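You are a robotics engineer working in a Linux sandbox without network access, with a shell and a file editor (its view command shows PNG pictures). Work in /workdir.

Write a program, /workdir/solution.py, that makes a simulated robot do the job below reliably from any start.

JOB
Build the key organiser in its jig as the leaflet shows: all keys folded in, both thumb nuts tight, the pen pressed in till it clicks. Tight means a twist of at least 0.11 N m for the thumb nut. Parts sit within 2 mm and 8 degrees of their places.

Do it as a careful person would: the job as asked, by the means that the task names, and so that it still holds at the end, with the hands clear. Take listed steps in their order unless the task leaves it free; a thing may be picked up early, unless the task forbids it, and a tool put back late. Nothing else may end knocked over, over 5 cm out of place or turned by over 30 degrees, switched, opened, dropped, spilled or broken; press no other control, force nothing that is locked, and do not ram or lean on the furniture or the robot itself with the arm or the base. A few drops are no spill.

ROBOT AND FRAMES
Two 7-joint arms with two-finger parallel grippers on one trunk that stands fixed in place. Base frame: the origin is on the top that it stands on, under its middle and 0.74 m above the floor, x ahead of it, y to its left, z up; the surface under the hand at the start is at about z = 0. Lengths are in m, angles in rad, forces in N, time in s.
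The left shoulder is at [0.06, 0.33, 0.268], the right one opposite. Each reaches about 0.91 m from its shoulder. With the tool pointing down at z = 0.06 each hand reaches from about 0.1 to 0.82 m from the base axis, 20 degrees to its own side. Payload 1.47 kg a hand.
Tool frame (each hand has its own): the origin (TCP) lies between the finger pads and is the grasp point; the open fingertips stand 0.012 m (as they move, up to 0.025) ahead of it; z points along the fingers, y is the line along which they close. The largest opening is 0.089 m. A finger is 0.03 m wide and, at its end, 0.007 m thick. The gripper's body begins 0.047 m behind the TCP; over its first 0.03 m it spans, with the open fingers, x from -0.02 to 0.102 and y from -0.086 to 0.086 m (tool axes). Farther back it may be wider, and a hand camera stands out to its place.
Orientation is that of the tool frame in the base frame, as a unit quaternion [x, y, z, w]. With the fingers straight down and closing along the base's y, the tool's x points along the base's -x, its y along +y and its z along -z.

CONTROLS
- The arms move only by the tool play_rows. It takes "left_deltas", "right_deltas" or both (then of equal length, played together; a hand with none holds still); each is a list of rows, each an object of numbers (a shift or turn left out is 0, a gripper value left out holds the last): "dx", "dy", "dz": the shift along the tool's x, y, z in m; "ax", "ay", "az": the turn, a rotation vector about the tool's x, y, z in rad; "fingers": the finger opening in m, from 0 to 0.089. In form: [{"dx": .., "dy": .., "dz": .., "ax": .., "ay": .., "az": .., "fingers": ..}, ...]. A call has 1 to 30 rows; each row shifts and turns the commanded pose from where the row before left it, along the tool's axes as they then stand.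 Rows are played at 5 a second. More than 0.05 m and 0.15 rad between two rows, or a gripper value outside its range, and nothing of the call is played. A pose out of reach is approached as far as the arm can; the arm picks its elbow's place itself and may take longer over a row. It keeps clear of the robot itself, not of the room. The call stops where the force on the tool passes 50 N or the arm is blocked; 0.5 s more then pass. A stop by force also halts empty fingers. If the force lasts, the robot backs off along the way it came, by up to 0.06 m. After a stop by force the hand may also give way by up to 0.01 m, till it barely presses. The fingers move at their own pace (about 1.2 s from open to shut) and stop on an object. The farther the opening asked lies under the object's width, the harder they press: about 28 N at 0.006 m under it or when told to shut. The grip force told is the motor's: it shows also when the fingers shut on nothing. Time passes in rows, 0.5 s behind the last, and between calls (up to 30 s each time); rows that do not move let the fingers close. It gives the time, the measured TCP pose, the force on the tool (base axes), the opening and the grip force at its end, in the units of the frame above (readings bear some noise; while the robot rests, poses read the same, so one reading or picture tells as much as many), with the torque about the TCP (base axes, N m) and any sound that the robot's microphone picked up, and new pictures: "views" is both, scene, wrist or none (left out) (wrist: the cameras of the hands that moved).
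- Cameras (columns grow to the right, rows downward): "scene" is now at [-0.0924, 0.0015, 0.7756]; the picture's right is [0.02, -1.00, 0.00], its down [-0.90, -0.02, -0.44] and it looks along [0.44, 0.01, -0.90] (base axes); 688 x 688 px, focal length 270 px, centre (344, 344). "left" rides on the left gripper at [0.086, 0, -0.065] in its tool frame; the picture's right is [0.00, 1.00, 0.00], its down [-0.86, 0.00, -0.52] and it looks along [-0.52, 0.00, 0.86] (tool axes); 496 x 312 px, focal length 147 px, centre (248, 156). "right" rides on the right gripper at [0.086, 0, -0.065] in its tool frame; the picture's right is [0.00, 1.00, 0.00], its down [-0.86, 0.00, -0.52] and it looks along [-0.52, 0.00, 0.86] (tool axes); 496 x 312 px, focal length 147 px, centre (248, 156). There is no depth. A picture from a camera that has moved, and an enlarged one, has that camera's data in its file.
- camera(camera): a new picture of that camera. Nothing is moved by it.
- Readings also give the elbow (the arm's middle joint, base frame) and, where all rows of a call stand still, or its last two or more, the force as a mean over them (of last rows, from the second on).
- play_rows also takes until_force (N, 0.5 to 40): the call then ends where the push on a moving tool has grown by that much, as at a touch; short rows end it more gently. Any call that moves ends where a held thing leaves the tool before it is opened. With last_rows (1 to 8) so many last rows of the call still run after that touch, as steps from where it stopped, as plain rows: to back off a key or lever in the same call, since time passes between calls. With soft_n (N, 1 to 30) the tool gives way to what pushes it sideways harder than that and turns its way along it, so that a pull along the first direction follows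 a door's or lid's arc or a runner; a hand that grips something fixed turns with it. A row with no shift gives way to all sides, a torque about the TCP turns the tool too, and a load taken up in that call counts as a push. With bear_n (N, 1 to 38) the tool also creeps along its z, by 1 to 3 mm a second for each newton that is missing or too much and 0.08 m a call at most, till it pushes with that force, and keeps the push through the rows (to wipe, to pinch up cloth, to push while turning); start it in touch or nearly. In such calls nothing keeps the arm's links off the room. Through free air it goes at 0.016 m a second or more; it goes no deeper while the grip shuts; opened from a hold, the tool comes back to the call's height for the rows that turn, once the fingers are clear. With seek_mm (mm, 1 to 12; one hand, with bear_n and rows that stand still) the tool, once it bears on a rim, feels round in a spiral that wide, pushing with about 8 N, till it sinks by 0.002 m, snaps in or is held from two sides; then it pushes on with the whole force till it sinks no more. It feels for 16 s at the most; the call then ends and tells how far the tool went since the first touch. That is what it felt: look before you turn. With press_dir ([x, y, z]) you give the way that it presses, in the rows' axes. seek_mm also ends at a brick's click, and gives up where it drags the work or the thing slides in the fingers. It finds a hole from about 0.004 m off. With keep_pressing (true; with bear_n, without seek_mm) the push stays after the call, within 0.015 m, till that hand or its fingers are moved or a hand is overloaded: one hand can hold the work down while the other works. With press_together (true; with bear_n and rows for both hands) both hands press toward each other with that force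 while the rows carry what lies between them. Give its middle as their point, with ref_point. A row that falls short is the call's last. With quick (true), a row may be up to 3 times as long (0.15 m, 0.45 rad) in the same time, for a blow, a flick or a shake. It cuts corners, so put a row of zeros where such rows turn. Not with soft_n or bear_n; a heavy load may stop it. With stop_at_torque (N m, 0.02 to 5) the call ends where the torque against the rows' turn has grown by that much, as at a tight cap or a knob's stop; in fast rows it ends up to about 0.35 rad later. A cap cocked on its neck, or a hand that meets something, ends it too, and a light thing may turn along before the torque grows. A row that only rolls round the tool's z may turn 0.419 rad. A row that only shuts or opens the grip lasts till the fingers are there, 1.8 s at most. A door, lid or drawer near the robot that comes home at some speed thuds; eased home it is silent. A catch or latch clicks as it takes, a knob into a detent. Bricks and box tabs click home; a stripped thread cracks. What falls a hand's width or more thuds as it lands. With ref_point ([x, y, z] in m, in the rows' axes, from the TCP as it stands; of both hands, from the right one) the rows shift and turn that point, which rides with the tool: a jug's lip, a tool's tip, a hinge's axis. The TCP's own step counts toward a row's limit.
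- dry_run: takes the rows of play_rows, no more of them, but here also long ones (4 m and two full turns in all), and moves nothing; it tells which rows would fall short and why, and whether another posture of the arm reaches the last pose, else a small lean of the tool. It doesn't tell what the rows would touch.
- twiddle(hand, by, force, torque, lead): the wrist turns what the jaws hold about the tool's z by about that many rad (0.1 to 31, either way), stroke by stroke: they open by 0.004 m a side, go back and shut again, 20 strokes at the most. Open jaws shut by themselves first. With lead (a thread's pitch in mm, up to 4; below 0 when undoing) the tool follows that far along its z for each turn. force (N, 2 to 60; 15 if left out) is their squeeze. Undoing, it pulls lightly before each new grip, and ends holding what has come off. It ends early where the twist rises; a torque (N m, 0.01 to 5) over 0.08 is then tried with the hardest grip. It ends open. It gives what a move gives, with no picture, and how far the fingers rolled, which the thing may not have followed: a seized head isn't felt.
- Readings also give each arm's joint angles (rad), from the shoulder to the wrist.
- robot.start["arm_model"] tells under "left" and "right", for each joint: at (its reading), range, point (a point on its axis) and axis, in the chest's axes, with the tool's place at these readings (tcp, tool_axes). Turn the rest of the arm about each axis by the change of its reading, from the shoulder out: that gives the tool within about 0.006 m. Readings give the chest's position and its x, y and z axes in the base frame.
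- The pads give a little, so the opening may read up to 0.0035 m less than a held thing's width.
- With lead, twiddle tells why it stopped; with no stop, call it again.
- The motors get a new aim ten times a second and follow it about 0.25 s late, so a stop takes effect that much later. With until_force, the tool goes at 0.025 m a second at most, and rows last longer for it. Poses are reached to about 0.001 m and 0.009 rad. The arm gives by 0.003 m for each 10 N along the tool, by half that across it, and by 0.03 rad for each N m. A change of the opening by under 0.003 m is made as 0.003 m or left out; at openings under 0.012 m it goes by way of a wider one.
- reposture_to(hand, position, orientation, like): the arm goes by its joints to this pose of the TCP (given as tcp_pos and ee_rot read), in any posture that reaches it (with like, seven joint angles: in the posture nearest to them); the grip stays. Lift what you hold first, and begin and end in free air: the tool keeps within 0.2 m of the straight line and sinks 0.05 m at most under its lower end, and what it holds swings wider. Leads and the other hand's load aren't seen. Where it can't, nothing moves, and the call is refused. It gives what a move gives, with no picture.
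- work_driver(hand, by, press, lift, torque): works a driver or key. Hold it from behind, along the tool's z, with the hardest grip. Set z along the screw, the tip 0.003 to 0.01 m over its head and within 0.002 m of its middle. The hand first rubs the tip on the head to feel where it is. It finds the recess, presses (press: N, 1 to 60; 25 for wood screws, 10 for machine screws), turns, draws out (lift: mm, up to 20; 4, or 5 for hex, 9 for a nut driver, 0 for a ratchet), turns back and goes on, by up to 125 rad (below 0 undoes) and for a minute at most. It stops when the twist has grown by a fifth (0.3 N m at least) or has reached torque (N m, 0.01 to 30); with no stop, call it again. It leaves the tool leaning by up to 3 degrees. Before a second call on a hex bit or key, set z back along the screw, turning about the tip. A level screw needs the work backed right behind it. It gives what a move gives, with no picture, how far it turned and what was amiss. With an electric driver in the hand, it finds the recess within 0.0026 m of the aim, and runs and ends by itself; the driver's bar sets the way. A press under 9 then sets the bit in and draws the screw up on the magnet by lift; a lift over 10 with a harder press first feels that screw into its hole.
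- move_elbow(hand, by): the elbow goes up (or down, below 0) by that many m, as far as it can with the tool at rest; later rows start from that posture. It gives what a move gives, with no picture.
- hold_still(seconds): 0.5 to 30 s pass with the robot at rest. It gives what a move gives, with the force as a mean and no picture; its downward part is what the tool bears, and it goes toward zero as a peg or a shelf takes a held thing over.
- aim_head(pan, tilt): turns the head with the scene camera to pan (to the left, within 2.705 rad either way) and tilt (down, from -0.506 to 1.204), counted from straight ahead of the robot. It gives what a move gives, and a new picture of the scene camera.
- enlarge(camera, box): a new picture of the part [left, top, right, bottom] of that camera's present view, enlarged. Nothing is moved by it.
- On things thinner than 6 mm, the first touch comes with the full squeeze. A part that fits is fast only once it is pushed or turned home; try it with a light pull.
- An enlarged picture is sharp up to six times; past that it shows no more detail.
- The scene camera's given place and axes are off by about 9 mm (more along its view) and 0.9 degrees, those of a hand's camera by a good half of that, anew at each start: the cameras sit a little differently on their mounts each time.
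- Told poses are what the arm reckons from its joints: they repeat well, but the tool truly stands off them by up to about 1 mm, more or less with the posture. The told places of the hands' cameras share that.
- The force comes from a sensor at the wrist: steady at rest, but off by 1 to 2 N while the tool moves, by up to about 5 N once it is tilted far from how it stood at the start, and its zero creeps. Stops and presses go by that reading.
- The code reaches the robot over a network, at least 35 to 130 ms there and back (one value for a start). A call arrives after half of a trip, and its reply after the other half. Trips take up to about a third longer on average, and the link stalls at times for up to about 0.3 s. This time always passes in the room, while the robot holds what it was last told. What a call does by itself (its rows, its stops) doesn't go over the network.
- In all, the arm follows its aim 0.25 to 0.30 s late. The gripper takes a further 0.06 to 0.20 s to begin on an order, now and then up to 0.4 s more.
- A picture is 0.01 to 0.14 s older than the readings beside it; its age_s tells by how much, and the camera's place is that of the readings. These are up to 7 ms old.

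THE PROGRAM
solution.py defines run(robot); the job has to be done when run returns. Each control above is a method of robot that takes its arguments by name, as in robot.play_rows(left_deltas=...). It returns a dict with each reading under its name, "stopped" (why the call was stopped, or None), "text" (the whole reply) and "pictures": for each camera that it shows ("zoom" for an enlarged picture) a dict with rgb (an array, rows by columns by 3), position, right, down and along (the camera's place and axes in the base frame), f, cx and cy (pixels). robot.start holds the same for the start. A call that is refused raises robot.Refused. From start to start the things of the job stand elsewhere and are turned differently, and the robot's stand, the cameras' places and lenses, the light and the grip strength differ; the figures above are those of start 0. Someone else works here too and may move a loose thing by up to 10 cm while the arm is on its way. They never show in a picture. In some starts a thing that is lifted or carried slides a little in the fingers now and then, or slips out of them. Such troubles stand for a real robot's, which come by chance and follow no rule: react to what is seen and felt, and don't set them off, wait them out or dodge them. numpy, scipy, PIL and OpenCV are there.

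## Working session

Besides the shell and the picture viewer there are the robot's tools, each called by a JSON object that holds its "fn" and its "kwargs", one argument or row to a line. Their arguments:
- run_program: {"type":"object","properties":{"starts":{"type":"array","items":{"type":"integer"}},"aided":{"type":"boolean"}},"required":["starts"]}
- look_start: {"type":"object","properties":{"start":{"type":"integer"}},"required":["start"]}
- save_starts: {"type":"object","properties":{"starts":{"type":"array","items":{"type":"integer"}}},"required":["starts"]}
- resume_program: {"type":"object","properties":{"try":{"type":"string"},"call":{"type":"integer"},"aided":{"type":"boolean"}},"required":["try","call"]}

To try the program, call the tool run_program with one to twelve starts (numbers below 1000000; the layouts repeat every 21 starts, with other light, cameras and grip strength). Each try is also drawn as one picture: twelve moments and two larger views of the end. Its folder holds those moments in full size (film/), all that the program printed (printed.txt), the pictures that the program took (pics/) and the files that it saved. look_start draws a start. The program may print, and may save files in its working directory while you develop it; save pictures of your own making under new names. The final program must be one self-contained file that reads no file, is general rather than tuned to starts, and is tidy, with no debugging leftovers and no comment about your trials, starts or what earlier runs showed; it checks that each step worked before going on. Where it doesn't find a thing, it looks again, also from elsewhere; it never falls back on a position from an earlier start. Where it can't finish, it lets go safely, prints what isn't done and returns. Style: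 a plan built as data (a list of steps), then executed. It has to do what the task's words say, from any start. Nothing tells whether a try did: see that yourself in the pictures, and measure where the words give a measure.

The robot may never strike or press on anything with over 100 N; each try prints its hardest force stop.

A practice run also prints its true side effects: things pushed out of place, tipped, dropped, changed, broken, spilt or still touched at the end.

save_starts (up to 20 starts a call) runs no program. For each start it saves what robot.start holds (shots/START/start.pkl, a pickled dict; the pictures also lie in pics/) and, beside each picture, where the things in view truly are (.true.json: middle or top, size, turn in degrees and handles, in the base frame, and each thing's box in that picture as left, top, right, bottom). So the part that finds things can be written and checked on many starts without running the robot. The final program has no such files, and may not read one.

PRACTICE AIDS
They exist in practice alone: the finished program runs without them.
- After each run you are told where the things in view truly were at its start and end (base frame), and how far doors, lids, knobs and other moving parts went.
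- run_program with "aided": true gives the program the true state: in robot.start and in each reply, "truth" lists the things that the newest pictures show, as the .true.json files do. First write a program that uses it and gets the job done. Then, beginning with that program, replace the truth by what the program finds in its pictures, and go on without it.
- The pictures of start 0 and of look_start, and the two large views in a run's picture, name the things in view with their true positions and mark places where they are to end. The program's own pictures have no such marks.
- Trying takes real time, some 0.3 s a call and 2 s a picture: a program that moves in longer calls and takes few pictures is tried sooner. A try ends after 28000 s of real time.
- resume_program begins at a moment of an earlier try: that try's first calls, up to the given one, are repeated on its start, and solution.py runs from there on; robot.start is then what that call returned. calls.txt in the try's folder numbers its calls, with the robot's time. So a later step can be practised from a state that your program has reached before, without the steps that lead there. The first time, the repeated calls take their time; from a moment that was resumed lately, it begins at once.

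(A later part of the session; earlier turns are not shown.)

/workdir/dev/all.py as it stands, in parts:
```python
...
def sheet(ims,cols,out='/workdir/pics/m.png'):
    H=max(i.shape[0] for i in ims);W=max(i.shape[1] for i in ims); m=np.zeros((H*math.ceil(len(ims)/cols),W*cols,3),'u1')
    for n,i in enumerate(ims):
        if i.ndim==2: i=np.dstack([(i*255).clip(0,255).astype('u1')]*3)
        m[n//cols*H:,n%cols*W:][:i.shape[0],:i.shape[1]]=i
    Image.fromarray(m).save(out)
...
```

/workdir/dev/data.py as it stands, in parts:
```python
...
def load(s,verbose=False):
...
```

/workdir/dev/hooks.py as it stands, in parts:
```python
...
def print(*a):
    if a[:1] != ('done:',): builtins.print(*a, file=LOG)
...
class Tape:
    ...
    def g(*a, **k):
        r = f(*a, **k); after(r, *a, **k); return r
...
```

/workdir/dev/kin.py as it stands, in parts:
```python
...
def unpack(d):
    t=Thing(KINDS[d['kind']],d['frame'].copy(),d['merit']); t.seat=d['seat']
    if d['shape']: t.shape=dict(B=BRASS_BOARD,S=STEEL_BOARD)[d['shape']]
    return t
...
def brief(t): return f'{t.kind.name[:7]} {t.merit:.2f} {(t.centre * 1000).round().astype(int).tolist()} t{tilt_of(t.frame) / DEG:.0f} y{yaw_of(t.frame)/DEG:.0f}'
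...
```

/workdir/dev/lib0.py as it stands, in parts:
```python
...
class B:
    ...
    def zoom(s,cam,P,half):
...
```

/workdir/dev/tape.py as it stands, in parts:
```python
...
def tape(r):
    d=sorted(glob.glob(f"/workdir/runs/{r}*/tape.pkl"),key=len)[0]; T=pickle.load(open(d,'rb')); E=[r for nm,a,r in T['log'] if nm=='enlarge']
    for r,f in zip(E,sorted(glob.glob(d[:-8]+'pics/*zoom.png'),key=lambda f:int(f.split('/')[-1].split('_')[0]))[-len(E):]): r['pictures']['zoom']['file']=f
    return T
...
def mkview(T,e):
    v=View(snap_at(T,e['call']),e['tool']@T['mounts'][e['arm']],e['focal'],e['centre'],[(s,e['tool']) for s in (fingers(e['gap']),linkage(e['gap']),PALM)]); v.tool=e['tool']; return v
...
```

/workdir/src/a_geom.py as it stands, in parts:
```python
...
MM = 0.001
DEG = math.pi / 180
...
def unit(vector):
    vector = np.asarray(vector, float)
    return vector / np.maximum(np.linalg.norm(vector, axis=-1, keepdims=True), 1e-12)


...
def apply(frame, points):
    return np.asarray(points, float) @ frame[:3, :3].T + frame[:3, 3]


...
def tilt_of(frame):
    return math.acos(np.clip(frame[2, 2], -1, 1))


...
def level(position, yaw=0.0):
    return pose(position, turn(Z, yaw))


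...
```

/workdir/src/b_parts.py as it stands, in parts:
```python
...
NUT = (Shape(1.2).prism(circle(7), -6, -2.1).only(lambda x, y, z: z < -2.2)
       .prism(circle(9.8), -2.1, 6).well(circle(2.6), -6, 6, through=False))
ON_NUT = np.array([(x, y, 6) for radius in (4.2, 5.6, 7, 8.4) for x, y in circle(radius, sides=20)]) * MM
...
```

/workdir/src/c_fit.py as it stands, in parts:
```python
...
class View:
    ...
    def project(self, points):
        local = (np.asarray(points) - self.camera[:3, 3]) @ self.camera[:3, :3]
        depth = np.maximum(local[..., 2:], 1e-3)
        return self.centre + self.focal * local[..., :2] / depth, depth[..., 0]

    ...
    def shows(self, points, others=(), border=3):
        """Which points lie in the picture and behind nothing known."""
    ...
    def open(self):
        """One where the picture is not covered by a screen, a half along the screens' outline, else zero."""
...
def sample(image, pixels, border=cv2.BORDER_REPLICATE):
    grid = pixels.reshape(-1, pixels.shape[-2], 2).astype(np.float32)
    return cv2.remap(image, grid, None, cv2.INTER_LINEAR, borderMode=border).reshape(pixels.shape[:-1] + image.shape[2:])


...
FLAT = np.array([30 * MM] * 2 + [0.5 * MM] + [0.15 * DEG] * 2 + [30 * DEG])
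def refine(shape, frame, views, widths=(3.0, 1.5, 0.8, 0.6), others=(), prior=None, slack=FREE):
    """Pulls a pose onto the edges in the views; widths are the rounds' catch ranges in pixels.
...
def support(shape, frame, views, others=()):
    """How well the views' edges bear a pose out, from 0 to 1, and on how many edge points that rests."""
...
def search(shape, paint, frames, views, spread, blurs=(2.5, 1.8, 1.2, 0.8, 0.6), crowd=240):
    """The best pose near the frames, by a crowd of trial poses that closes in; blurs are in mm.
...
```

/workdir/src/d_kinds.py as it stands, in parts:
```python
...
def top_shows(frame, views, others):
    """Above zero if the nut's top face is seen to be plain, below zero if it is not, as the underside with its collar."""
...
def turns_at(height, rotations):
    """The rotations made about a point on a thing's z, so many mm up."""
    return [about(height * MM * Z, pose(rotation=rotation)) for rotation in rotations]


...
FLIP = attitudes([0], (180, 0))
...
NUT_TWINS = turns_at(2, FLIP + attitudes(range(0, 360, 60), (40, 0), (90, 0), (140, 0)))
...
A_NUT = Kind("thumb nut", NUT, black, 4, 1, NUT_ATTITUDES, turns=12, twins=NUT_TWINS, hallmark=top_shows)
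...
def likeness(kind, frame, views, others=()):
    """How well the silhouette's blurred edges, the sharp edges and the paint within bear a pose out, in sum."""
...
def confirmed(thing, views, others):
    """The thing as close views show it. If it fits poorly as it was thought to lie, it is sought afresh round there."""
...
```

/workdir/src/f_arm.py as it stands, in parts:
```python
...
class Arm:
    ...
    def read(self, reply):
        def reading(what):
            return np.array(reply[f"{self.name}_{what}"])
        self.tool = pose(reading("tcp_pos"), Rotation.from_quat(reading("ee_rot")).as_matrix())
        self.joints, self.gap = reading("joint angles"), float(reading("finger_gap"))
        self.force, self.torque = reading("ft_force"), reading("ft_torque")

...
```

{"fn": "run_program", "kwargs": {
  "starts": [27,29,30,31,32,33,34,35],
  "aided": true
}}

```text
start 27: the program ran to its end; ended at 966 s after 496 calls; force stops 0; side effects: none; picture: runs/030_start27/film.png
truly, at the start (base frame, m): key jig middle [0.171, -0.062, 0.009], turned -43.0 degrees; post scale middle [0.179, 0.271, 0.026], turned 58.0 degrees; brass door key middle [0.227, 0.207, 0.017], turned -91.0 degrees; brass door key middle [0.182, 0.207, 0.017], turned -91.0 degrees; steel door key middle [0.209, -0.298, 0.017], turned -99.0 degrees; steel door key middle [0.165, -0.292, 0.017], turned -99.0 degrees; liner plate middle [0.276, 0.178, 0.017], turned -91.0 degrees; spacer ring middle [0.226, 0.131, 0.018], turned -91.0 degrees; spacer ring middle [0.181, 0.131, 0.018], turned -91.0 degrees; pen scale middle [0.304, -0.341, 0.02], turned -99.0 degrees; thumb nut middle [0.367, -0.45, 0.006], turned -48.0 degrees; mini pen middle [0.229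, -0.372, 0.011], turned -98.0 degrees; key organiser leaflet middle [0.493, -0.11, 0.133], turned -88.0 degrees; key organiser parts board middle [0.235, -0.33, 0.008], turned -99.0 degrees; key organiser parts board middle [0.256, 0.178, 0.009], turned -91.0 degrees
truly, at the end (base frame, m): key jig middle [0.17, -0.062, 0.009], turned -43.0 degrees; post scale middle [0.171, -0.062, 0.029], turned 137.0 degrees; brass door key middle [0.194, -0.084, 0.021], turned 135.0 degrees; steel door key middle [0.194, -0.083, 0.025], turned 137.0 degrees; liner plate middle [0.172, -0.062, 0.023], turned 137.0 degrees; spacer ring middle [0.206, -0.095, 0.028], turned -84.0 degrees; pen scale middle [0.17, -0.062, 0.034], turned -43.0 degrees; thumb nut middle [0.205, -0.094, 0.044], turned 51.0 degrees; thumb nut middle [0.137, -0.03, 0.044], turned 116.0 degrees; mini pen middle [0.169, -0.061, 0.04], turned -43.0 degrees; key organiser parts board middle [0.256, 0.178, 0.009], turned -91.0 degrees; key organiser parts board middle [0.236, -0.329, 0.008], turned -98.0 degrees; key organiser leaflet middle [0.493, -0.11, 0.133], turned -88.0 degrees
END  #492 bore 24 {'seek_mm': 3} [170.3 -61.7  64.6] [-0.6 -0.7  1.4] err [ 1.69  0.25 -0.58] t0 y-43.0

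start 29: the program ran to its end; ended at 890 s after 427 calls; force stops 0; side effects: none; picture: runs/030_start29/film.png
truly, at the start (base frame, m): key jig middle [0.28, 0.082, 0.009], turned 172.0 degrees; post scale middle [0.268, 0.346, 0.028], turned 10.0 degrees; brass door key middle [0.33, 0.308, 0.017], turned -90.0 degrees; brass door key middle [0.286, 0.306, 0.017], turned -90.0 degrees; steel door key middle [0.313, -0.209, 0.017], turned -121.0 degrees; steel door key middle [0.274, -0.186, 0.017], turned -121.0 degrees; liner plate middle [0.38, 0.28, 0.017], turned -90.0 degrees; spacer ring middle [0.33, 0.232, 0.018], turned -90.0 degrees; spacer ring middle [0.285, 0.232, 0.018], turned -90.0 degrees; pen scale middle [0.384, -0.285, 0.02], turned -121.0 degrees; thumb nut middle [0.299, -0.313, 0.014], turned 55.0 degrees; thumb nut middle [0.388, -0.167, 0.01], turned 145.0 degrees; mini pen middle [0.342, -0.258, 0.015], turned -121.0 degrees; key organiser parts board middle [0.36, 0.28, 0.009], turned -90.0 degrees; key organiser leaflet middle [0.577, -0.04, 0.133], turned -91.0 degrees; key organiser parts board middle [0.324, -0.249, 0.008], turned -121.0 degrees
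truly, at the end (base frame, m): key jig middle [0.28, 0.082, 0.009], turned 172.0 degrees; post scale middle [0.28, 0.082, 0.029], turned -8.0 degrees; brass door key middle [0.311, 0.077, 0.021], turned 172.0 degrees; liner plate middle [0.281, 0.082, 0.023], turned 172.0 degrees; spacer ring middle [0.327, 0.075, 0.028], turned -97.0 degrees; pen scale middle [0.281, 0.082, 0.034], turned -9.0 degrees; thumb nut middle [0.327, 0.076, 0.044], turned -26.0 degrees; thumb nut middle [0.234, 0.089, 0.044], turned 153.0 degrees; mini pen middle [0.279, 0.082, 0.04], turned -9.0 degrees; key organiser parts board middle [0.36, 0.28, 0.009], turned -90.0 degrees; key organiser leaflet middle [0.577, -0.04, 0.133], turned -91.0 degrees; key organiser parts board middle [0.324, -0.249, 0.008], turned -121.0 degrees
END  #424 bore 24 {} [281.5  83.   70.2] [-4.1 -9.1 21.4] None

start 30: the program ran to its end; ended at 918 s after 490 calls; force stops 0; side effects: none; picture: runs/030_start30/film.png
truly, at the start (base frame, m): key jig middle [0.222, 0.005, 0.009], turned 61.0 degrees; post scale middle [0.291, 0.412, 0.029], turned -89.0 degrees; brass door key middle [0.276, 0.364, 0.018], turned -89.0 degrees; brass door key middle [0.231, 0.364, 0.017], turned -89.0 degrees; steel door key middle [0.264, -0.19, 0.017], turned -84.0 degrees; steel door key middle [0.219, -0.195, 0.017], turned -84.0 degrees; liner plate middle [0.326, 0.337, 0.017], turned -89.0 degrees; spacer ring middle [0.277, 0.288, 0.018], turned -89.0 degrees; spacer ring middle [0.232, 0.288, 0.018], turned -89.0 degrees; pen scale middle [0.367, -0.208, 0.02], turned -84.0 degrees; thumb nut middle [0.421, -0.217, 0.006], turned 83.0 degrees; thumb nut middle [0.303, -0.283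, 0.014], turned 49.0 degrees; mini pen middle [0.394, -0.299, 0.006], turned 179.0 degrees; key organiser leaflet middle [0.539, 0.058, 0.133], turned -87.0 degrees; key organiser parts board middle [0.297, -0.215, 0.008], turned -84.0 degrees; key organiser parts board middle [0.306, 0.337, 0.009], turned -89.0 degrees
truly, at the end (base frame, m): key jig middle [0.222, 0.005, 0.009], turned 61.0 degrees; post scale middle [0.222, 0.005, 0.029], turned 61.0 degrees; brass door key middle [0.207, -0.022, 0.021], turned 61.0 degrees; brass door key middle [0.236, 0.033, 0.021], turned -121.0 degrees; steel door key middle [0.237, 0.033, 0.025], turned -119.0 degrees; steel door key middle [0.207, -0.022, 0.025], turned 61.0 degrees; liner plate middle [0.222, 0.005, 0.023], turned -119.0 degrees; spacer ring middle [0.199, -0.035, 0.028], turned -28.0 degrees; spacer ring middle [0.244, 0.046, 0.028], turned -41.0 degrees; pen scale middle [0.222, 0.006, 0.034], turned -119.0 degrees; thumb nut middle [0.2, -0.036, 0.044], turned 138.0 degrees; thumb nut middle [0.245, 0.047, 0.044], turned 16.0 degrees; mini pen middle [0.221, 0.005, 0.04], turned 61.0 degrees; key organiser leaflet middle [0.539, 0.058, 0.133], turned -87.0 degrees; key organiser parts board middle [0.297, -0.215, 0.008], turned -84.0 degrees; key organiser parts board middle [0.306, 0.337, 0.009], turned -89.0 degrees
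END  #487 bore 24 {} [221.    5.6  70.3] [-5.3 -7.7 22. ] None

start 31: the program ran to its end; ended at 820 s after 428 calls; force stops 0; side effects: none; picture: runs/030_start31/film.png
truly, at the start (base frame, m): key jig middle [0.365, 0.088, 0.009], turned 18.0 degrees; post scale middle [0.283, 0.255, 0.028], turned -132.0 degrees; brass door key middle [0.33, 0.308, 0.017], turned -90.0 degrees; brass door key middle [0.285, 0.307, 0.022], turned -91.0 degrees; steel door key middle [0.332, -0.244, 0.017], turned -90.0 degrees; steel door key middle [0.287, -0.245, 0.017], turned -90.0 degrees; liner plate middle [0.38, 0.28, 0.017], turned -90.0 degrees; spacer ring middle [0.33, 0.232, 0.018], turned -90.0 degrees; spacer ring middle [0.286, 0.231, 0.018], turned -88.0 degrees; pen scale middle [0.432, -0.272, 0.02], turned -90.0 degrees; thumb nut middle [0.386, -0.332, 0.014], turned 11.0 degrees; thumb nut middle [0.389, -0.191, 0.014], turned 47.0 degrees; mini pen middle [0.305, -0.324, 0.011], turned 125.0 degrees; key organiser parts board middle [0.36, 0.28, 0.009], turned -90.0 degrees; key organiser leaflet middle [0.6, 0.083, 0.133], turned -86.0 degrees; key organiser parts board middle [0.362, -0.272, 0.008], turned -90.0 degrees
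truly, at the end (base frame, m): key jig middle [0.365, 0.088, 0.009], turned 18.0 degrees; post scale middle [0.365, 0.087, 0.029], turned -162.0 degrees; brass door key middle [0.335, 0.077, 0.021], turned 18.0 degrees; brass door key middle [0.395, 0.097, 0.021], turned -162.0 degrees; steel door key middle [0.395, 0.097, 0.025], turned -162.0 degrees; liner plate middle [0.365, 0.087, 0.023], turned -162.0 degrees; spacer ring middle [0.409, 0.103, 0.028], turned -132.0 degrees; spacer ring middle [0.32, 0.073, 0.028], turned -122.0 degrees; pen scale middle [0.365, 0.088, 0.034], turned 18.0 degrees; thumb nut middle [0.32, 0.073, 0.044], turned 86.0 degrees; thumb nut middle [0.409, 0.102, 0.044], turned 31.0 degrees; mini pen middle [0.364, 0.087, 0.04], turned 18.0 degrees; key organiser leaflet middle [0.6, 0.083, 0.133], turned -86.0 degrees; key organiser parts board middle [0.36, 0.28, 0.009], turned -90.0 degrees; key organiser parts board middle [0.362, -0.272, 0.008], turned -90.0 degrees
END  #424 bore 24 {'seek_mm': 3} [364.5  87.3  63.9] [-0.2 -0.3  1.2] err [ 0.58  1.01 -1.14] t0 y18.0

start 32: the program ran to its end; ended at 952 s after 498 calls; force stops 0; side effects: none; picture: runs/030_start32/film.png
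truly, at the start (base frame, m): key jig middle [0.289, 0.09, 0.009], turned 57.0 degrees; post scale middle [0.193, 0.282, 0.032], turned -128.0 degrees; brass door key middle [0.23, 0.308, 0.017], turned -91.0 degrees; brass door key middle [0.185, 0.307, 0.021], turned -90.0 degrees; steel door key middle [0.222, -0.23, 0.017], turned -94.0 degrees; steel door key middle [0.177, -0.227, 0.017], turned -94.0 degrees; liner plate middle [0.28, 0.28, 0.017], turned -90.0 degrees; spacer ring middle [0.23, 0.232, 0.018], turned -90.0 degrees; pen scale middle [0.32, -0.265, 0.02], turned -94.0 degrees; thumb nut middle [0.197, -0.174, 0.014], turned 48.0 degrees; thumb nut middle [0.256, -0.354, 0.008], turned 102.0 degrees; mini pen middle [0.281, -0.168, 0.008], turned 90.0 degrees; key organiser parts board middle [0.26, 0.28, 0.009], turned -90.0 degrees; key organiser leaflet middle [0.495, 0.079, 0.133], turned -86.0 degrees; key organiser parts board middle [0.25, -0.26, 0.008], turned -94.0 degrees
truly, at the end (base frame, m): key jig middle [0.29, 0.089, 0.009], turned 56.0 degrees; post scale middle [0.29, 0.088, 0.029], turned 56.0 degrees; brass door key middle [0.306, 0.115, 0.021], turned -126.0 degrees; steel door key middle [0.272, 0.062, 0.025], turned 57.0 degrees; liner plate middle [0.29, 0.089, 0.023], turned -124.0 degrees; spacer ring middle [0.315, 0.127, 0.028], turned -94.0 degrees; pen scale middle [0.29, 0.089, 0.034], turned 56.0 degrees; thumb nut middle [0.263, 0.049, 0.044], turned 42.0 degrees; thumb nut middle [0.316, 0.127, 0.044], turned 125.0 degrees; mini pen middle [0.291, 0.09, 0.04], turned -124.0 degrees; key organiser leaflet middle [0.495, 0.079, 0.133], turned -86.0 degrees; key organiser parts board middle [0.26, 0.28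, 0.009], turned -90.0 degrees; key organiser parts board middle [0.251, -0.26, 0.008], turned -94.0 degrees
END  #494 bore 24 {'seek_mm': 3} [289.7  88.2  63.8] [-1.1  1.5  1. ] err [-0.82 -0.65 -1.54] t0 y-124.0

start 33: the program ran to its end; ended at 840 s after 441 calls; force stops 0; side effects: none; picture: runs/030_start33/film.png
truly, at the start (base frame, m): key jig middle [0.24, 0.117, 0.009], turned 81.0 degrees; post scale middle [0.247, 0.322, 0.035], turned -37.0 degrees; brass door key middle [0.28, 0.358, 0.017], turned -90.0 degrees; brass door key middle [0.235, 0.358, 0.017], turned -90.0 degrees; steel door key middle [0.272, -0.18, 0.017], turned -92.0 degrees; steel door key middle [0.227, -0.178, 0.017], turned -92.0 degrees; liner plate middle [0.33, 0.33, 0.017], turned -90.0 degrees; spacer ring middle [0.28, 0.281, 0.018], turned -93.0 degrees; spacer ring middle [0.235, 0.282, 0.018], turned -90.0 degrees; pen scale middle [0.371, -0.211, 0.02], turned -92.0 degrees; thumb nut middle [0.276, -0.285, 0.014], turned 27.0 degrees; thumb nut middle [0.359, -0.304, 0.008], turned 108.0 degrees; mini pen middle [0.323, -0.126, 0.011], turned -59.0 degrees; key organiser leaflet middle [0.559, 0.029, 0.133], turned -90.0 degrees; key organiser parts board middle [0.31, 0.33, 0.009], turned -90.0 degrees; key organiser parts board middle [0.301, -0.209, 0.008], turned -92.0 degrees
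truly, at the end (base frame, m): key jig middle [0.24, 0.118, 0.009], turned 81.0 degrees; post scale middle [0.24, 0.117, 0.029], turned 81.0 degrees; brass door key middle [0.246, 0.148, 0.021], turned -99.0 degrees; brass door key middle [0.235, 0.087, 0.021], turned 81.0 degrees; steel door key middle [0.235, 0.087, 0.025], turned 81.0 degrees; steel door key middle [0.245, 0.148, 0.025], turned -99.0 degrees; liner plate middle [0.24, 0.117, 0.023], turned -99.0 degrees; spacer ring middle [0.233, 0.071, 0.028], turned -33.0 degrees; spacer ring middle [0.248, 0.164, 0.028], turned -97.0 degrees; pen scale middle [0.24, 0.117, 0.034], turned -100.0 degrees; thumb nut middle [0.248, 0.164, 0.044], turned -23.0 degrees; thumb nut middle [0.232, 0.071, 0.044], turned 176.0 degrees; mini pen middle [0.24, 0.116, 0.04], turned 81.0 degrees; key organiser parts board middle [0.31, 0.33, 0.009], turned -90.0 degrees; key organiser parts board middle [0.301, -0.208, 0.008], turned -92.0 degrees; key organiser leaflet middle [0.559, 0.029, 0.133], turned -90.0 degrees
END  #438 bore 24 {} [240.  116.5  70.2] [-4.5  6.6 22.9] None

start 34: the program ran to its end; ended at 1283 s after 688 calls; force stops 0; side effects: none; picture: runs/030_start34/film.png
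truly, at the start (base frame, m): key jig middle [0.292, 0.113, 0.009], turned 7.0 degrees; post scale middle [0.2, 0.261, 0.024], turned -1.0 degrees; brass door key middle [0.28, 0.358, 0.017], turned -90.0 degrees; steel door key middle [0.271, -0.195, 0.017], turned -93.0 degrees; steel door key middle [0.226, -0.193, 0.017], turned -93.0 degrees; liner plate middle [0.33, 0.33, 0.017], turned -90.0 degrees; spacer ring middle [0.28, 0.282, 0.018], turned -90.0 degrees; spacer ring middle [0.235, 0.283, 0.018], turned -90.0 degrees; pen scale middle [0.369, -0.228, 0.02], turned -93.0 degrees; thumb nut middle [0.244, -0.129, 0.01], turned 158.0 degrees; thumb nut middle [0.222, -0.269, 0.014], turned -93.0 degrees; mini pen middle [0.276, -0.283, 0.011], turned 46.0 degrees; key organiser leaflet middle [0.545, 0.079, 0.133], turned -89.0 degrees; key organiser parts board middle [0.31, 0.33, 0.009], turned -90.0 degrees; key organiser parts board middle [0.299, -0.224, 0.008], turned -93.0 degrees
truly, at the end (base frame, m): key jig middle [0.292, 0.113, 0.009], turned 7.0 degrees; liner plate middle [0.293, 0.112, 0.023], turned -173.0 degrees; pen scale middle [0.293, 0.113, 0.034], turned 7.0 degrees; thumb nut middle [0.246, 0.107, 0.044], turned -147.0 degrees; mini pen middle [0.294, 0.113, 0.04], turned -173.0 degrees; key organiser leaflet middle [0.545, 0.079, 0.133], turned -89.0 degrees; key organiser parts board middle [0.31, 0.33, 0.009], turned -90.0 degrees; key organiser parts board middle [0.299, -0.224, 0.008], turned -93.0 degrees
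END  #685 bore 24 {} [291.8 112.6  70.1] [-8.9  3.9 24.2] None

start 35: the program ran to its end; ended at 866 s after 439 calls; force stops 0; side effects: none; picture: runs/030_start35/film.png
truly, at the start (base frame, m): key jig middle [0.279, 0.13, 0.009], turned 25.0 degrees; post scale middle [0.277, 0.331, 0.035], turned 134.0 degrees; brass door key middle [0.28, 0.358, 0.017], turned -90.0 degrees; brass door key middle [0.235, 0.358, 0.017], turned -90.0 degrees; steel door key middle [0.282, -0.233, 0.017], turned -89.0 degrees; steel door key middle [0.237, -0.234, 0.017], turned -89.0 degrees; liner plate middle [0.33, 0.33, 0.017], turned -90.0 degrees; spacer ring middle [0.28, 0.282, 0.018], turned -90.0 degrees; spacer ring middle [0.235, 0.282, 0.018], turned -90.0 degrees; pen scale middle [0.382, -0.26, 0.02], turned -89.0 degrees; thumb nut middle [0.224, -0.285, 0.014], turned 179.0 degrees; thumb nut middle [0.249, -0.125, 0.006], turned -178.0 degrees; mini pen middle [0.418, -0.359, 0.007], turned -37.0 degrees; key organiser leaflet middle [0.546, 0.0, 0.133], turned -89.0 degrees; key organiser parts board middle [0.31, 0.33, 0.009], turned -90.0 degrees; key organiser parts board middle [0.312, -0.26, 0.008], turned -89.0 degrees
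truly, at the end (base frame, m): key jig middle [0.278, 0.129, 0.009], turned 25.0 degrees; post scale middle [0.278, 0.129, 0.029], turned 25.0 degrees; brass door key middle [0.306, 0.142, 0.021], turned -156.0 degrees; brass door key middle [0.25, 0.116, 0.021], turned 25.0 degrees; steel door key middle [0.307, 0.141, 0.025], turned -155.0 degrees; steel door key middle [0.25, 0.115, 0.025], turned 25.0 degrees; liner plate middle [0.278, 0.128, 0.023], turned -155.0 degrees; spacer ring middle [0.321, 0.149, 0.028], turned -72.0 degrees; spacer ring middle [0.235, 0.109, 0.028], turned -64.0 degrees; pen scale middle [0.278, 0.129, 0.034], turned 25.0 degrees; thumb nut middle [0.235, 0.109, 0.044], turned 102.0 degrees; thumb nut middle [0.321, 0.148, 0.044], turned -178.0 degrees; mini pen middle [0.277, 0.128, 0.04], turned 26.0 degrees; key organiser parts board middle [0.31, 0.33, 0.009], turned -90.0 degrees; key organiser parts board middle [0.313, -0.261, 0.008], turned -89.0 degrees; key organiser leaflet middle [0.546, 0.0, 0.133], turned -89.0 degrees
END  #435 bore 24 {'seek_mm': 3} [278.7 128.3  64.4] [-0.3  1.4  2. ] err [ 1.77  0.7  -1.15] t0 y26.0
```

```bash
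cd /workdir; cat > dev/tr <<'EOF'
#!/bin/bash
# troubles of a run
for d in /workdir/runs/$1_start*; do echo "== ${d##*_} $(grep -c 'twiddle stopped.*torque' $d/log.txt) tight, $(grep -c 'snap' $d/log.txt) snap"; awk '/^STEP/{s=$2;next} /^rss|^ +#/&&!/unbooked|laid|seated False|jig False/{next} /^rss/{next} {print "  ["s"] " substr($0,1,130)}' $d/log.txt; done
EOF
chmod +x dev/tr; dev/tr 030; grep -h "lowered" runs/030*/log.txt | awk '{print $6, $4}' | sort -k1,1n -k2,2n | awk '{a[$1]=a[$1]" "$2} END{for(k in a) print k":"a[k]}'
```

```text
== start27 2 tight, 1 snap
  [0] the post scale caught on the pocket's rim
  [9]  #336 laid thumb n 2.84 [320, -80, 6] t0
  [11] the pen slipped out of the fingers
== start29 2 tight, 1 snap
  [9]  #320 laid thumb n 2.18 [320, -39, 9] t45
== start30 2 tight, 1 snap
  [0] the post scale caught on the pocket's rim
  [11] the pen slipped out of the fingers
  [11]  #447 laid pen 3.02 [340, -40, 7] t0
  [11]  #476 seated False err [-0.62  0.55 -1.5 ] t0 y61.0
== start31 2 tight, 1 snap
== start32 2 tight, 1 snap
  [0] the post scale caught on the pocket's rim
== start33 2 tight, 1 snap
== start34 2 tight, 1 snap
  [9]  #331 laid thumb n 2.93 [340, -60, 6] t0
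  [9] the thumb nut slipped out of the fingers
  [9] the fingers met something on their way to the thumb nut
  [9] the thumb nut looks different each time
  [9]  #503 laid thumb n 2.91 [380, 20, 11] t122
  [9]  #544 laid thumb n 2.99 [340, -60, 11] t105
  [9]  #566 laid thumb n 3.16 [340, -60, 6] t0
== start35 2 tight, 1 snap
  [0] the post scale caught on the pocket's rim
7.8: 3.9 4.3 4.7 4.7 4.9 4.9 5.0 5.0 5.0 5.1 5.4 5.4 5.4 5.5 6.2 7.8 10.2
25.2: 4.2 4.3 4.3 4.4 4.4 4.6 4.9 5.1 5.2 5.2 5.5 5.6 6.4 7.5 24.2 26.1
23.0: -0.5 0.5 0.5 1.1 1.4 1.6 1.6 2.5
21.0: 4.0 4.2 4.3 4.3 4.4 4.4 4.4 4.5 4.6 4.6 4.8 5.0 5.1 5.1 5.2 5.2
15.8: -1.4 -1.0 -1.0 -0.8 -0.7 -0.7 -0.7 0.5
4.5: 0.3 0.3 1.4 1.5 1.8 1.8 2.2 3.2
18.8: 2.6 2.9 3.4 3.5 3.9 3.9 4.1 4.1 4.3 4.4 4.4 4.6 4.6 4.9 18.2 18.3
4.6: -0.4 0.2 0.5 1.9 3.1 3.2 3.4 3.9 4.1 5.0 5.0 7.2
```

```bash
cd /workdir && sed -n '/STEP 9/,/STEP 10/p' runs/030_start34/log.txt | cut -c1-170; for s in 27 30; do sed -n '/STEP 11/,$p' runs/030_start$s/log.txt | cut -c1-170; done
```

```text
STEP 9
 #311 over right lay cost 6.0 w20 lean20 floor [ 0.95 -0.1  -0.04  2.54 -0.1   1.05 -0.17]
 #318 confirm right thumb n 2.93 [242, -128, 10] t90 68 err [-0.15 -0.42  0.36] t90 y158.0
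 #321 closed gap 19.3 bite 3.4 grip-plan [-0.34 -0.02  1.04]
 #331 laid thumb n 2.93 [340, -60, 6] t0
 #335 over left fit cost 0.0 w20 lean0  [ 0.93  0.23  0.02  2.18 -0.01  0.74  0.43]
 #341 confirm left thumb n 3.14 [340, -63, 6] t0 0 err [-0.41  0.08 -0.1 ] t0 y166.0
 #344 closed gap 19.3 bite 5.5 grip-plan [ 0.06  0.02 -0.05]
 #351 held [ 0.45 -0.   -0.35 -0.47 -0.37  0.21] 0.48 gap 19.3 err [0.18 0.12 0.46] t0 y-158.0
 #351 jig True [-7.3   0.03 -0.08 -0.02  0.21 -0.24] z0.1 sup 0.50 posts [0.63 0.09] 0.1
 #353 lowered to 7.8 of 7.8 F [ 0.  -1.1  1.1] off [0.03 1.28] t=444.4 err [0.53 0.27 0.36] t1 y-158.0
  #354 play_rows stopped: stopped in row 2 (left hand): it sank and bears again, or is held from two sides; the commanded pose is now th
  #354 play_rows says ['the left tool went since the first touch: [-0.0049, -0.0017, -0.0079]']
 #354 bore 6 {'seek_mm': 2} [327.  115.4  64.8] [ 0.  -0.7  1.5] err [-0.42 -0.21  0.46] t1 y-158.0
  #355 twiddle stopped: the grip shut on nothing
  #355 twiddle {'by': 31, 'force': 25, 'torque': 0.16, 'lead': 0.8} 483.9 [334.3 112.3  72.1] [-0.3, -0.9, 1.1] [0.18, -0.03, 0.0] 0.0 ['fingers rolled: 3.508', 'strokes:
the thumb nut slipped out of the fingers
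 #365 stock ['thumb n 2.41 [222, -268, 14] t0', 'thumb n 2.09 [362, 143, 24] t0']
 #368 over left fit cost 0.0 w20 lean0  [ 0.53 -0.14  0.03  2.63 -0.01  0.65  1.09]
 #375 confirm left thumb n 2.50 [362, 143, 25] t180 -180 err [0.18 0.08 1.  ] t180 y-99.0
 #379 over right lay cost 11.8 w20 lean30 floor [ 0.8   0.82  0.01  1.23  0.36  1.48 -2.44]
 #385 confirm right thumb n 2.80 [362, 143, 24] t0 0 err [-0.23  0.2  -0.13] t180 y-99.0
 #390 over left fit cost 0.0 w20 lean0  [ 0.53 -0.14  0.03  2.63  0.    0.65  1.08]
 #396 confirm left thumb n 2.40 [362, 143, 25] t180 180 err [0.02 0.2  0.66] t180 y-99.0
 #401 over right lay cost 11.9 w20 lean30 floor [ 0.8   0.82  0.    1.22  0.36  1.49 -2.44]
 #407 confirm right thumb n 2.83 [362, 143, 24] t180 180 err [-0.05  0.22  0.44] t180 y-99.0
the fingers met something on their way to the thumb nut
 #422 stock ['thumb n 2.41 [222, -268, 14] t0', 'thumb n 2.06 [362, 143, 24] t0']
 #424 over left fit cost 0.0 w20 lean0  [ 0.59 -0.14 -0.03  2.63 -0.01  0.65 -1.53]
 #430 confirm left thumb n 2.36 [362, 143, 24] t180 -180 err [-0.1   0.4   0.24] t180 y-99.0
 #434 over left lay cost 12.1 w20 lean30 floor [-0.61  0.55  1.1   2.07 -0.23  1.3  -2.48]
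 #440 confirm left thumb n 2.80 [362, 143, 24] t0 0 err [0.   0.16 0.03] t180 y-99.0
 #444 over left fit cost 0.0 w20 lean0  [ 0.55 -0.14  0.    2.63 -0.    0.65 -2.06]
 #450 confirm left thumb n 2.53 [362, 143, 25] t180 -180 err [-0.34  0.32  0.5 ] t180 y-99.0
 #454 over left lay cost 12.1 w20 lean30 floor [-0.6   0.55  1.09  2.07 -0.23  1.3  -2.48]
 #460 confirm left thumb n 2.80 [362, 143, 24] t0 0 err [-0.12  0.01  0.04] t180 y-99.0
 #464 over left fit cost 0.0 w20 lean0  [ 0.53 -0.14  0.02  2.63  0.    0.65 -2.06]
 #470 confirm left thumb n 2.55 [362, 143, 25] t180 -180 err [-0.39  0.15  0.7 ] t180 y-99.0
 #474 over left lay cost 12.0 w20 lean30 floor [-0.61  0.55  1.1   2.07 -0.23  1.29 -2.48]
 #480 confirm left thumb n 2.83 [362, 143, 24] t180 -180 err [-0.09  0.29  0.47] t180 y-99.0
the thumb nut looks different each time
 #484 over left lay cost 12.8 w20 lean20 floor [ 0.09  0.03  0.27  2.4   0.32  0.96 -2.48]
 #490 confirm left thumb n 2.91 [362, 143, 25] t180 -180 err [-0.24  0.27  0.5 ] t180 y-99.0
 #493 closed gap 19.6 bite 2.4 grip-plan [ 0.01 -0.03  0.07]
 #503 laid thumb n 2.91 [380, 20, 11] t122
 #506 over left lay cost 7.8 w20 lean32 floor [ 0.42  0.35  0.07  2.    0.49  1.15 -2.41]
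 #512 confirm left thumb n 2.74 [388, 25, 6] t0 0 err [-0.65  0.35 -0.19] t180 y-103.0
 #515 over left fit cost 0.0 w20 lean0  [ 0.65  0.14  0.1   2.3  -0.02  0.7  -1.86]
 #521 confirm left thumb n 2.76 [388, 25, 7] t180 180 err [-0.8   0.36  0.88] t180 y-103.0
 #525 over right lay cost 13.0 w20 lean50 floor [ 1.23  0.38  0.02  2.09 -0.97  1.16  2.41]
 #531 confirm right thumb n 2.99 [388, 25, 7] t180 180 err [-0.66  0.06  0.61] t180 y-103.0
 #534 closed gap 19.6 bite 3.0 grip-plan [-0.3  -0.    0.89]
 #544 laid thumb n 2.99 [340, -60, 11] t105
 #547 over right lay cost 6.7 w20 lean25 floor [ 1.    0.12  0.02  2.31 -0.47  0.99 -0.76]
 #553 confirm right thumb n 3.16 [340, -61, 11] t90 119 err [-0.11 -0.21  0.83] t90 y-151.0
 #556 closed gap 19.3 bite 4.3 grip-plan [ 0.56 -0.    1.18]
 #566 laid thumb n 3.16 [340, -60, 6] t0
 #569 over left fit cost 0.0 w20 lean0  [ 0.94  0.23  0.01  2.18 -0.01  0.73  1.48]
 #575 confirm left thumb n 2.90 [342, -63, 6] t0 0 err [-0.23  0.31 -0.18] t0 y-165.0
 #578 closed gap 19.3 bite 5.5 grip-plan [-0.27  0.03 -0.08]
 #587 held [ 0.41 -0.   -0.32  0.34 -0.55 -2.7 ] 0.46 gap 19.3 err [-0.37  0.87  0.14] t0 y-129.0
 #587 jig True [ 6.91 -0.41 -0.19  0.21  0.09 -0.04] z-0.1 sup 0.59 posts [0.37 0.13] -1.35
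 #589 lowered to 10.2 of 7.8 F [ 0.4 -1.5  1.5] off [-0.21 -0.34] t=825.6 err [0.42 1.07 0.65] t1 y-129.0
  #590 play_rows stopped: stopped in row 2 (left hand): it sank and bears again, or is held from two sides; the commanded pose is now th
  #590 play_rows says ['the left tool went since the first touch: [-0.0012, 0.0031, -0.0047]']
 #590 bore 6 {'seek_mm': 2} [338.  119.4  69.9] [ 1.5 -1.3  1.2] err [ 0.17  0.63 -0.46] t1 y-129.0
  #591 twiddle {'by': 31, 'force': 25, 'torque': 0.16, 'lead': 0.8} 903.6 [337.7 117.6  68.4] [-0.1, -1.2, 0.7] [0.17, -0.02, 0.0] 0.0297 ['fingers rolled: 20.246', 'stro
  #593 twiddle {'by': 31, 'force': 25, 'torque': 0.16, 'lead': 0.8} 966.0 [339.3 117.7  64.6] [0.0, -1.1, 0.8] [0.17, 0.0, 0.0] 0.0297 ['fingers rolled: 15.708', 'strokes
  #595 twiddle stopped: the twist at the wrist rose to the torque asked for
  #595 twiddle {'by': 31, 'force': 25, 'torque': 0.16, 'lead': 0.8} 991.4 [338.8 117.9  65.7] [-0.5, -1.1, 0.5] [0.16, -0.09, -0.01] 0.0297 ['fingers rolled: 1.868', 'str
 #601 jig True [-0.34  0.99 -0.13 -0.13  0.04  0.21] z-0.2 sup 0.59 posts [ 0.15 -0.16] 0.13
 #601 lies True [0.71 0.75 0.35] [ 0.12 -0.38  0.3  -0.2  -0.31 -0.  ]
 #601 seated True err [-0.4   0.9  -0.77] t0 y-168.0
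STEP 10
STEP 11
 #407 over right pass cost 3.5 w62 lean20 floor [-0.21 -0.48 -0.02  2.87 -0.03  1.1  -0.06]
 #414 confirm right pen 2.85 [229, -374, 11] t90 -97 err [ 0.14 -1.91 -0.38] t90 y-98.0
 #416 over right pass cost 4.7 w62 lean30 floor [-0.19 -0.27 -0.    2.72 -0.04  1.22 -0.04]
 #422 confirm right pen 2.76 [230, -374, 11] t90 -97 err [ 1.26 -2.19  0.25] t90 y-98.0
 #425 closed gap 62.4 bite 1.8 grip-plan [-0.79 -0.    1.77]
 #439 closed gap 6.0 bite 3.5 grip-plan [-0.09 -0.    0.51]
 #442 handed over
  #443 reposture_to stopped: stopped (left hand): the held thing left the tool; the commanded pose is now the measured one
  #443 reposture_to says ['heard: thud']
the pen slipped out of the fingers
 #452 stock ['pen 2.40 [274, -86, 4] t90']
 #455 over left pass cost 3.2 w62 lean0 floor [ 1.06  0.19  0.02  2.23 -0.01  0.72  1.98]
 #462 confirm left pen 2.77 [272, -86, 3] t90 140 err [-1.22  0.84 -0.09] t90 y141.0
 #465 closed gap 62.4 bite 1.4 grip-plan [0.67 0.   0.45]
 #479 closed gap 6.0 bite 3.5 grip-plan [-0.71  0.11  0.1 ]
 #482 handed over
 #489 held [ 0.15  0.09 -0.36  0.15 -0.15 -0.39] 0.55 gap 6.0 err [1.71 0.14 0.22] t2 y-43.0
 #489 jig True [-0.69  0.21  0.86  0.12  0.13  0.09] z1.3 sup 0.80 posts [0.01 0.95] 0.47
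 #491 lowered to 0.3 of 4.5 F [-0.1 -0.4  1.1] off [ 0.19 -0.8 ] t=954.6 err [ 1.65 -0.44  0.12] t1 y-43.0
  #492 play_rows stopped: stopped in row 2 (right hand): it sank and bears again, or is held from two sides; the commanded pose is now t
  #492 play_rows says ['the right tool went since the first touch: [-0.0002, -0.0008, -0.0013]', 'heard: snap']
 #492 bore 24 {'seek_mm': 3} [170.3 -61.7  64.6] [-0.6 -0.7  1.4] err [ 1.69  0.25 -0.58] t0 y-43.0
rss 539 calls 496 cpu 166 time 966.4
STEP 11
 #403 over right lay cost 7.3 w16 lean22 floor [-0.1  -0.18 -0.02  2.67  0.55  0.79 -2.12]
 #409 confirm right pen 3.17 [392, -299, 6] t53 179 err [-1.53  0.3   0.01] t50 y179.0
 #412 closed gap 16.0 bite 1.9 grip-plan [-0.19 -0.    0.27]
  #415 reposture_to stopped: stopped (right hand): the held thing left the tool; the commanded pose is now the measured one
the pen slipped out of the fingers
 #424 stock ['pen 2.17 [400, -7, 6] t0']
 #428 over right lay cost 5.7 w62 lean0 floor [ 0.73  0.19  0.03  2.23 -0.01  0.72 -2.21]
 #435 confirm right pen 3.02 [400, -8, 6] t0 80 err [ 0.71  1.18 -0.57] t0 y80.0
 #438 closed gap 62.4 bite 1.4 grip-plan [0.93 0.   0.51]
 #447 laid pen 3.02 [340, -40, 7] t0
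 #450 over left fit cost 0.4 w6 lean0  [ 0.87  0.18  0.05  2.24 -0.01  0.72 -0.65]
 #457 confirm left pen 2.77 [339, -40, 7] t0 89 err [-0.18  1.13 -0.06] t0 y90.0
 #460 closed gap 6.0 bite 3.5 grip-plan [-0.08 -0.05  0.13]
 #468 held [-0.35 -0.4   0.02  0.36  0.47  0.13] 0.51 gap 6.0 err [0.19 1.18 0.32] t2 y61.0
 #468 jig True [ 0.59  0.3   0.61 -0.11 -0.23 -0.22] z-0.0 sup 0.67 posts [0.07 0.85] 0.49
 #470 lowered to 1.5 of 4.5 F [0.2 0.9 0.6] off [-0.32 -0.21] t=887.5 err [0.36 0.53 0.12] t0 y61.0
  #471 play_rows stopped: stopped in row 2 (left hand): it sank and bears again, or is held from two sides; the commanded pose is now th
  #471 play_rows says ['the left tool went since the first touch: [0.0013, 0.0005, -0.0006]']
 #471 bore 24 {'seek_mm': 3} [222.4   5.7  65.8] [-0.8  0.8  0.1] err [ 0.48  0.87 -0.79] t0 y61.0
 #476 jig True [-0.32 -0.34 -0.04 -0.07  0.09  0.06] z-0.1 sup 0.74 posts [0.19 0.54] 0.61
 #476 lies False [0.53 0.61 0.62] [-0.05 -0.49  3.09  0.46  0.42  0.13]
 #476 seated False err [-0.62  0.55 -1.5 ] t0 y61.0
 #481 jig True [-0.   -0.17  0.41  0.19 -0.1   0.17] z0.3 sup 0.77 posts [0.11 0.51] 0.45
 #481 lies True [0.59 0.61 0.61] [ 0.47  0.18  0.26 -1.44  0.74  0.08]
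 #481 seated True err [-0.71  0.17 -1.08] t0 y61.0
  #487 play_rows says ['heard: snap']
 #487 bore 24 {} [221.    5.6  70.3] [-5.3 -7.7 22. ] None
rss 542 calls 490 cpu 178 time 918.5
```

```bash
cd /workdir && export OMP_NUM_THREADS=1 && cat > /tmp/q1.py <<'EOF'
exec(open('/workdir/dev/kin.py').read())
T=tape('030_start34'); ims=[]
C=[e for e in T['views'] if e['why']=='confirm']
for a in range(0,len(C)-1,2):
    if C[a+1]['call'] not in (374,384,439,511,530): continue
    th=unpack(C[a]['thing']); views=[mkview(T,e) for e in C[a:a+2]]
    seen=confirmed(th,views,[]); print(C[a+1]['call'],brief(seen))
    for f in (seen.frame,seen.frame@turns_at(0,FLIP)[0],seen.frame@NUT_TWINS[0]):
        f=refine(NUT,f,views,(4,2,1.2,.8,.6),slack=FLAT*(1,1,4,1,1,1))
        print('   t',round(tilt_of(f)/DEG),'z %.1f'%(f[2,3]*1000),'like %.2f sup %.2f top %.2f'%(likeness(A_NUT,f,views),support(NUT,f,views)[0],top_shows(f,views,())),[round(float(unit(v.camera[:3,3]-f[:3,3])[2]),2) for v in views])
    for v in views:
        p=v.project(seen.centre)[0].astype(int); im=v.rgb[max(p[1]-90,0):p[1]+90,max(p[0]-90,0):p[0]+90]
        ims.append(cv2.resize((255*(im/255.)**.5).astype('u1'),(280,280)))
sheet(ims[0::2]+ims[1::2],5)
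EOF
python3 /tmp/q1.py
```

```text
374 thumb n 2.50 [362, 143, 25] t180 y-180
   t 180 z 25.3 like 2.14 sup 0.63 top 0.00 [0.84, 0.9]
   t 0 z 21.5 like 2.17 sup 0.64 top -0.57 [0.85, 0.9]
   t 0 z 21.4 like 2.16 sup 0.63 top -0.59 [0.85, 0.9]
384 thumb n 2.80 [362, 143, 22] t0 y-0
   t 0 z 21.3 like 2.38 sup 0.72 top -0.14 [1.0, 0.98]
   t 180 z 24.8 like 2.31 sup 0.72 top 0.00 [1.0, 0.98]
   t 180 z 25.1 like 2.31 sup 0.72 top 0.00 [1.0, 0.98]
439 thumb n 2.80 [362, 143, 21] t0 y-0
   t 0 z 20.4 like 2.38 sup 0.72 top 0.00 [1.0, 0.98]
   t 180 z 23.9 like 2.34 sup 0.73 top 0.00 [1.0, 0.98]
   t 180 z 24.1 like 2.35 sup 0.74 top 0.00 [1.0, 0.98]
511 thumb n 2.74 [388, 25, 5] t0 y-0
   t 0 z 1.9 like 2.47 sup 0.83 top 0.15 [1.0, 0.98]
   t 180 z 5.5 like 2.39 sup 0.75 top 0.00 [1.0, 0.98]
   t 180 z 5.9 like 2.40 sup 0.76 top 0.00 [1.0, 0.98]
530 thumb n 2.99 [388, 25, 7] t180 y180
   t 180 z 7.1 like 2.42 sup 0.79 top 0.00 [0.98, 0.96]
   t 0 z 3.7 like 2.40 sup 0.76 top -0.27 [0.98, 0.96]
   t 0 z 3.5 like 2.40 sup 0.76 top -0.29 [0.98, 0.96]
```

View /workdir/pics/m.png

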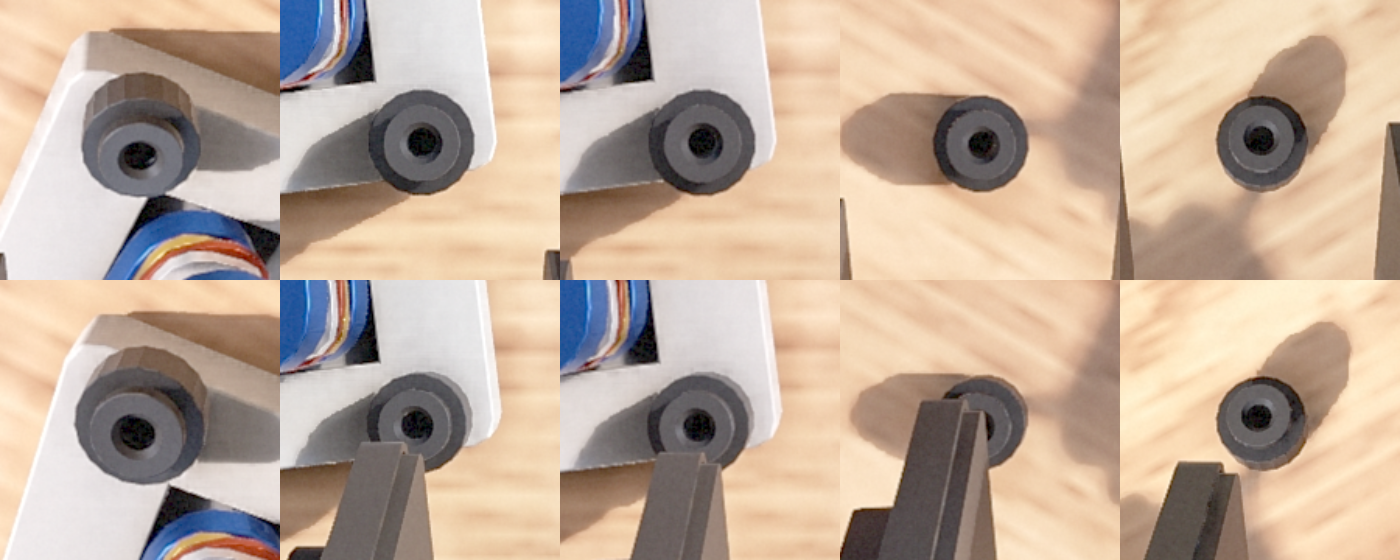

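```bash
cd /workdir && export OMP_NUM_THREADS=1 && cat > /tmp/q2.py <<'EOF'
exec(open('/workdir/dev/kin.py').read())
R=[]
for d in sorted(glob.glob('/workdir/runs/0[23]?_start*/tape.pkl')):
    run=d.split('/')[-2]
    if run<'025': continue
    T=pickle.load(open(d,'rb')); Z_=[r for nm,a,r in T['log'] if nm=='enlarge']; L=T['log']
    for r,f in zip(Z_,sorted(glob.glob(d[:-8]+'pics/*zoom.png'),key=lambda f:int(f.split('/')[-1].split('_')[0]))[-len(Z_):]): r['pictures']['zoom']['file']=f
    for e in T['views']:
        if e['why'] not in('confirm','inspect') or e['thing']['kind']!='thumb nut': continue
        th=unpack(e['thing']); t=min([t for t in L[e['call']-1][2].get('truth',[]) if 'nut' in t['name']],key=lambda t:np.linalg.norm(th.centre-t['centre']),default=None)
        if t is None or np.linalg.norm(th.centre-t['centre'])>.015 or 5<t['tilt']<175: continue
        v=mkview(T,e); f=level(np.array(t['centre'])-(0,0,.004*(t['tilt']>90)),0)
        f=search(NUT,black,[f],[v],np.array([1.5*MM,1.5*MM,.3*MM,0,0,0])); f=refine(NUT,f,[v],(2,1.2,.8,.6),slack=FLAT)
        P=apply(f,ON_NUT); ok=v.shows(P); g=sample(v.tone,v.project(P)[0]).mean(-1)
        if ok.sum()<=30: continue
        dk,md,lt=np.percentile(g[ok],(8,50,92)); g=np.where(ok,g,np.nan).reshape(4,20)
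        R.append((t['tilt']>90,e['why'],unit(v.camera[:3,3]-f[:3,3])[2],2*(lt-dk)/(md+10),np.nanmedian((g[1]-g[3]))/(md+10),md))
for inv in (False,True):
    for why in ('confirm','inspect'):
        A=np.array([r[2:] for r in R if r[0]==inv and r[1]==why])
        if len(A): print(inv,why,len(A),np.nanpercentile(A,(0,2,10,50,90,98,100),axis=0).T.round(2),sep='\n')
print(np.array([r[2:] for r in R if r[0]]).round(2).tolist())
EOF
python3 /tmp/q2.py 2>/dev/null
```

```text
False
confirm
158
[[  0.76   0.78   0.84   0.88   0.92   0.93   0.99]
 [  0.08   0.1    0.13   0.24   1.89   6.13  11.61]
 [ -0.15  -0.1    0.     0.02   0.04   0.05   0.06]
 [  9.47  15.53  23.21  43.4   80.83 110.29 195.24]]
False
inspect
77
[[  0.81   0.82   0.83   0.84   0.86   0.87   0.88]
 [  0.11   0.14   0.22   0.41   1.96   2.77   3.58]
 [ -0.05  -0.04  -0.01   0.02   0.04   0.07   0.12]
 [ 19.61  21.34  32.84  56.43  85.32 108.35 117.18]]
True
confirm
44
[[  0.35   0.37   0.61   0.9    1.     1.     1.  ]
 [  0.62   0.72   0.8    1.43   2.96   5.43   5.69]
 [ -1.1   -0.95  -0.63   0.22   0.29   0.31   0.32]
 [ 27.41  29.21  32.44  37.85  61.23 117.07 144.69]]
[[0.83, 2.33, -0.01, 144.69], [0.9, 2.6, 0.06, 91.17], [0.87, 1.87, -0.02, 112.57], [0.92, 1.64, 0.03, 63.01], [0.57, 3.11, -0.65, 42.64], [0.68, 2.58, -0.61, 46.64], [0.83, 1.48, 0.06, 51.79], [0.89, 1.46, 0.1, 68.77], [0.82, 2.04, 0.11, 27.41], [0.89, 1.39, 0.31, 36.45], [0.37, 3.93, -0.68, 57.07], [0.5, 5.69, -1.1, 42.26], [0.82, 2.01, 0.11, 34.27], [0.88, 1.24, 0.29, 37.54], [0.35, 4.1, -0.81, 45.18], [0.48, 5.38, -0.93, 40.19], [0.85, 1.56, 0.11, 52.18], [0.9, 1.41, 0.21, 42.97], [1.0, 0.96, 0.27, 39.29], [0.98, 0.8, 0.24, 38.15], [0.85, 1.62, 0.12, 46.48], [0.9, 1.39, 0.22, 39.28], [1.0, 0.97, 0.28, 32.54], [0.98, 0.74, 0.23, 34.0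], [0.84, 1.85, -0.07, 32.95], [0.9, 1.5, 0.2, 30.24], [1.0, 0.98, 0.28, 36.33], [0.98, 0.8, 0.24, 37.29], [0.84, 1.61, 0.15, 36.9], [0.9, 1.5, 0.25, 29.5], [1.0, 1.1, 0.25, 38.29], [0.98, 0.8, 0.25, 39.18], [0.84, 1.56, 0.02, 34.74], [0.9, 1.28, 0.25, 32.4], [1.0, 1.06, 0.27, 35.41], [0.98, 0.62, 0.25, 38.35], [0.98, 1.44, 0.29, 35.08], [0.98, 1.01, 0.27, 35.16], [1.0, 0.76, 0.3, 36.05], [0.98, 0.75, 0.22, 33.25], [0.87, 1.39, 0.15, 29.56], [0.92, 1.27, 0.27, 37.07], [0.98, 1.15, 0.26, 34.77], [0.96, 1.29, 0.32, 39.92]]
```

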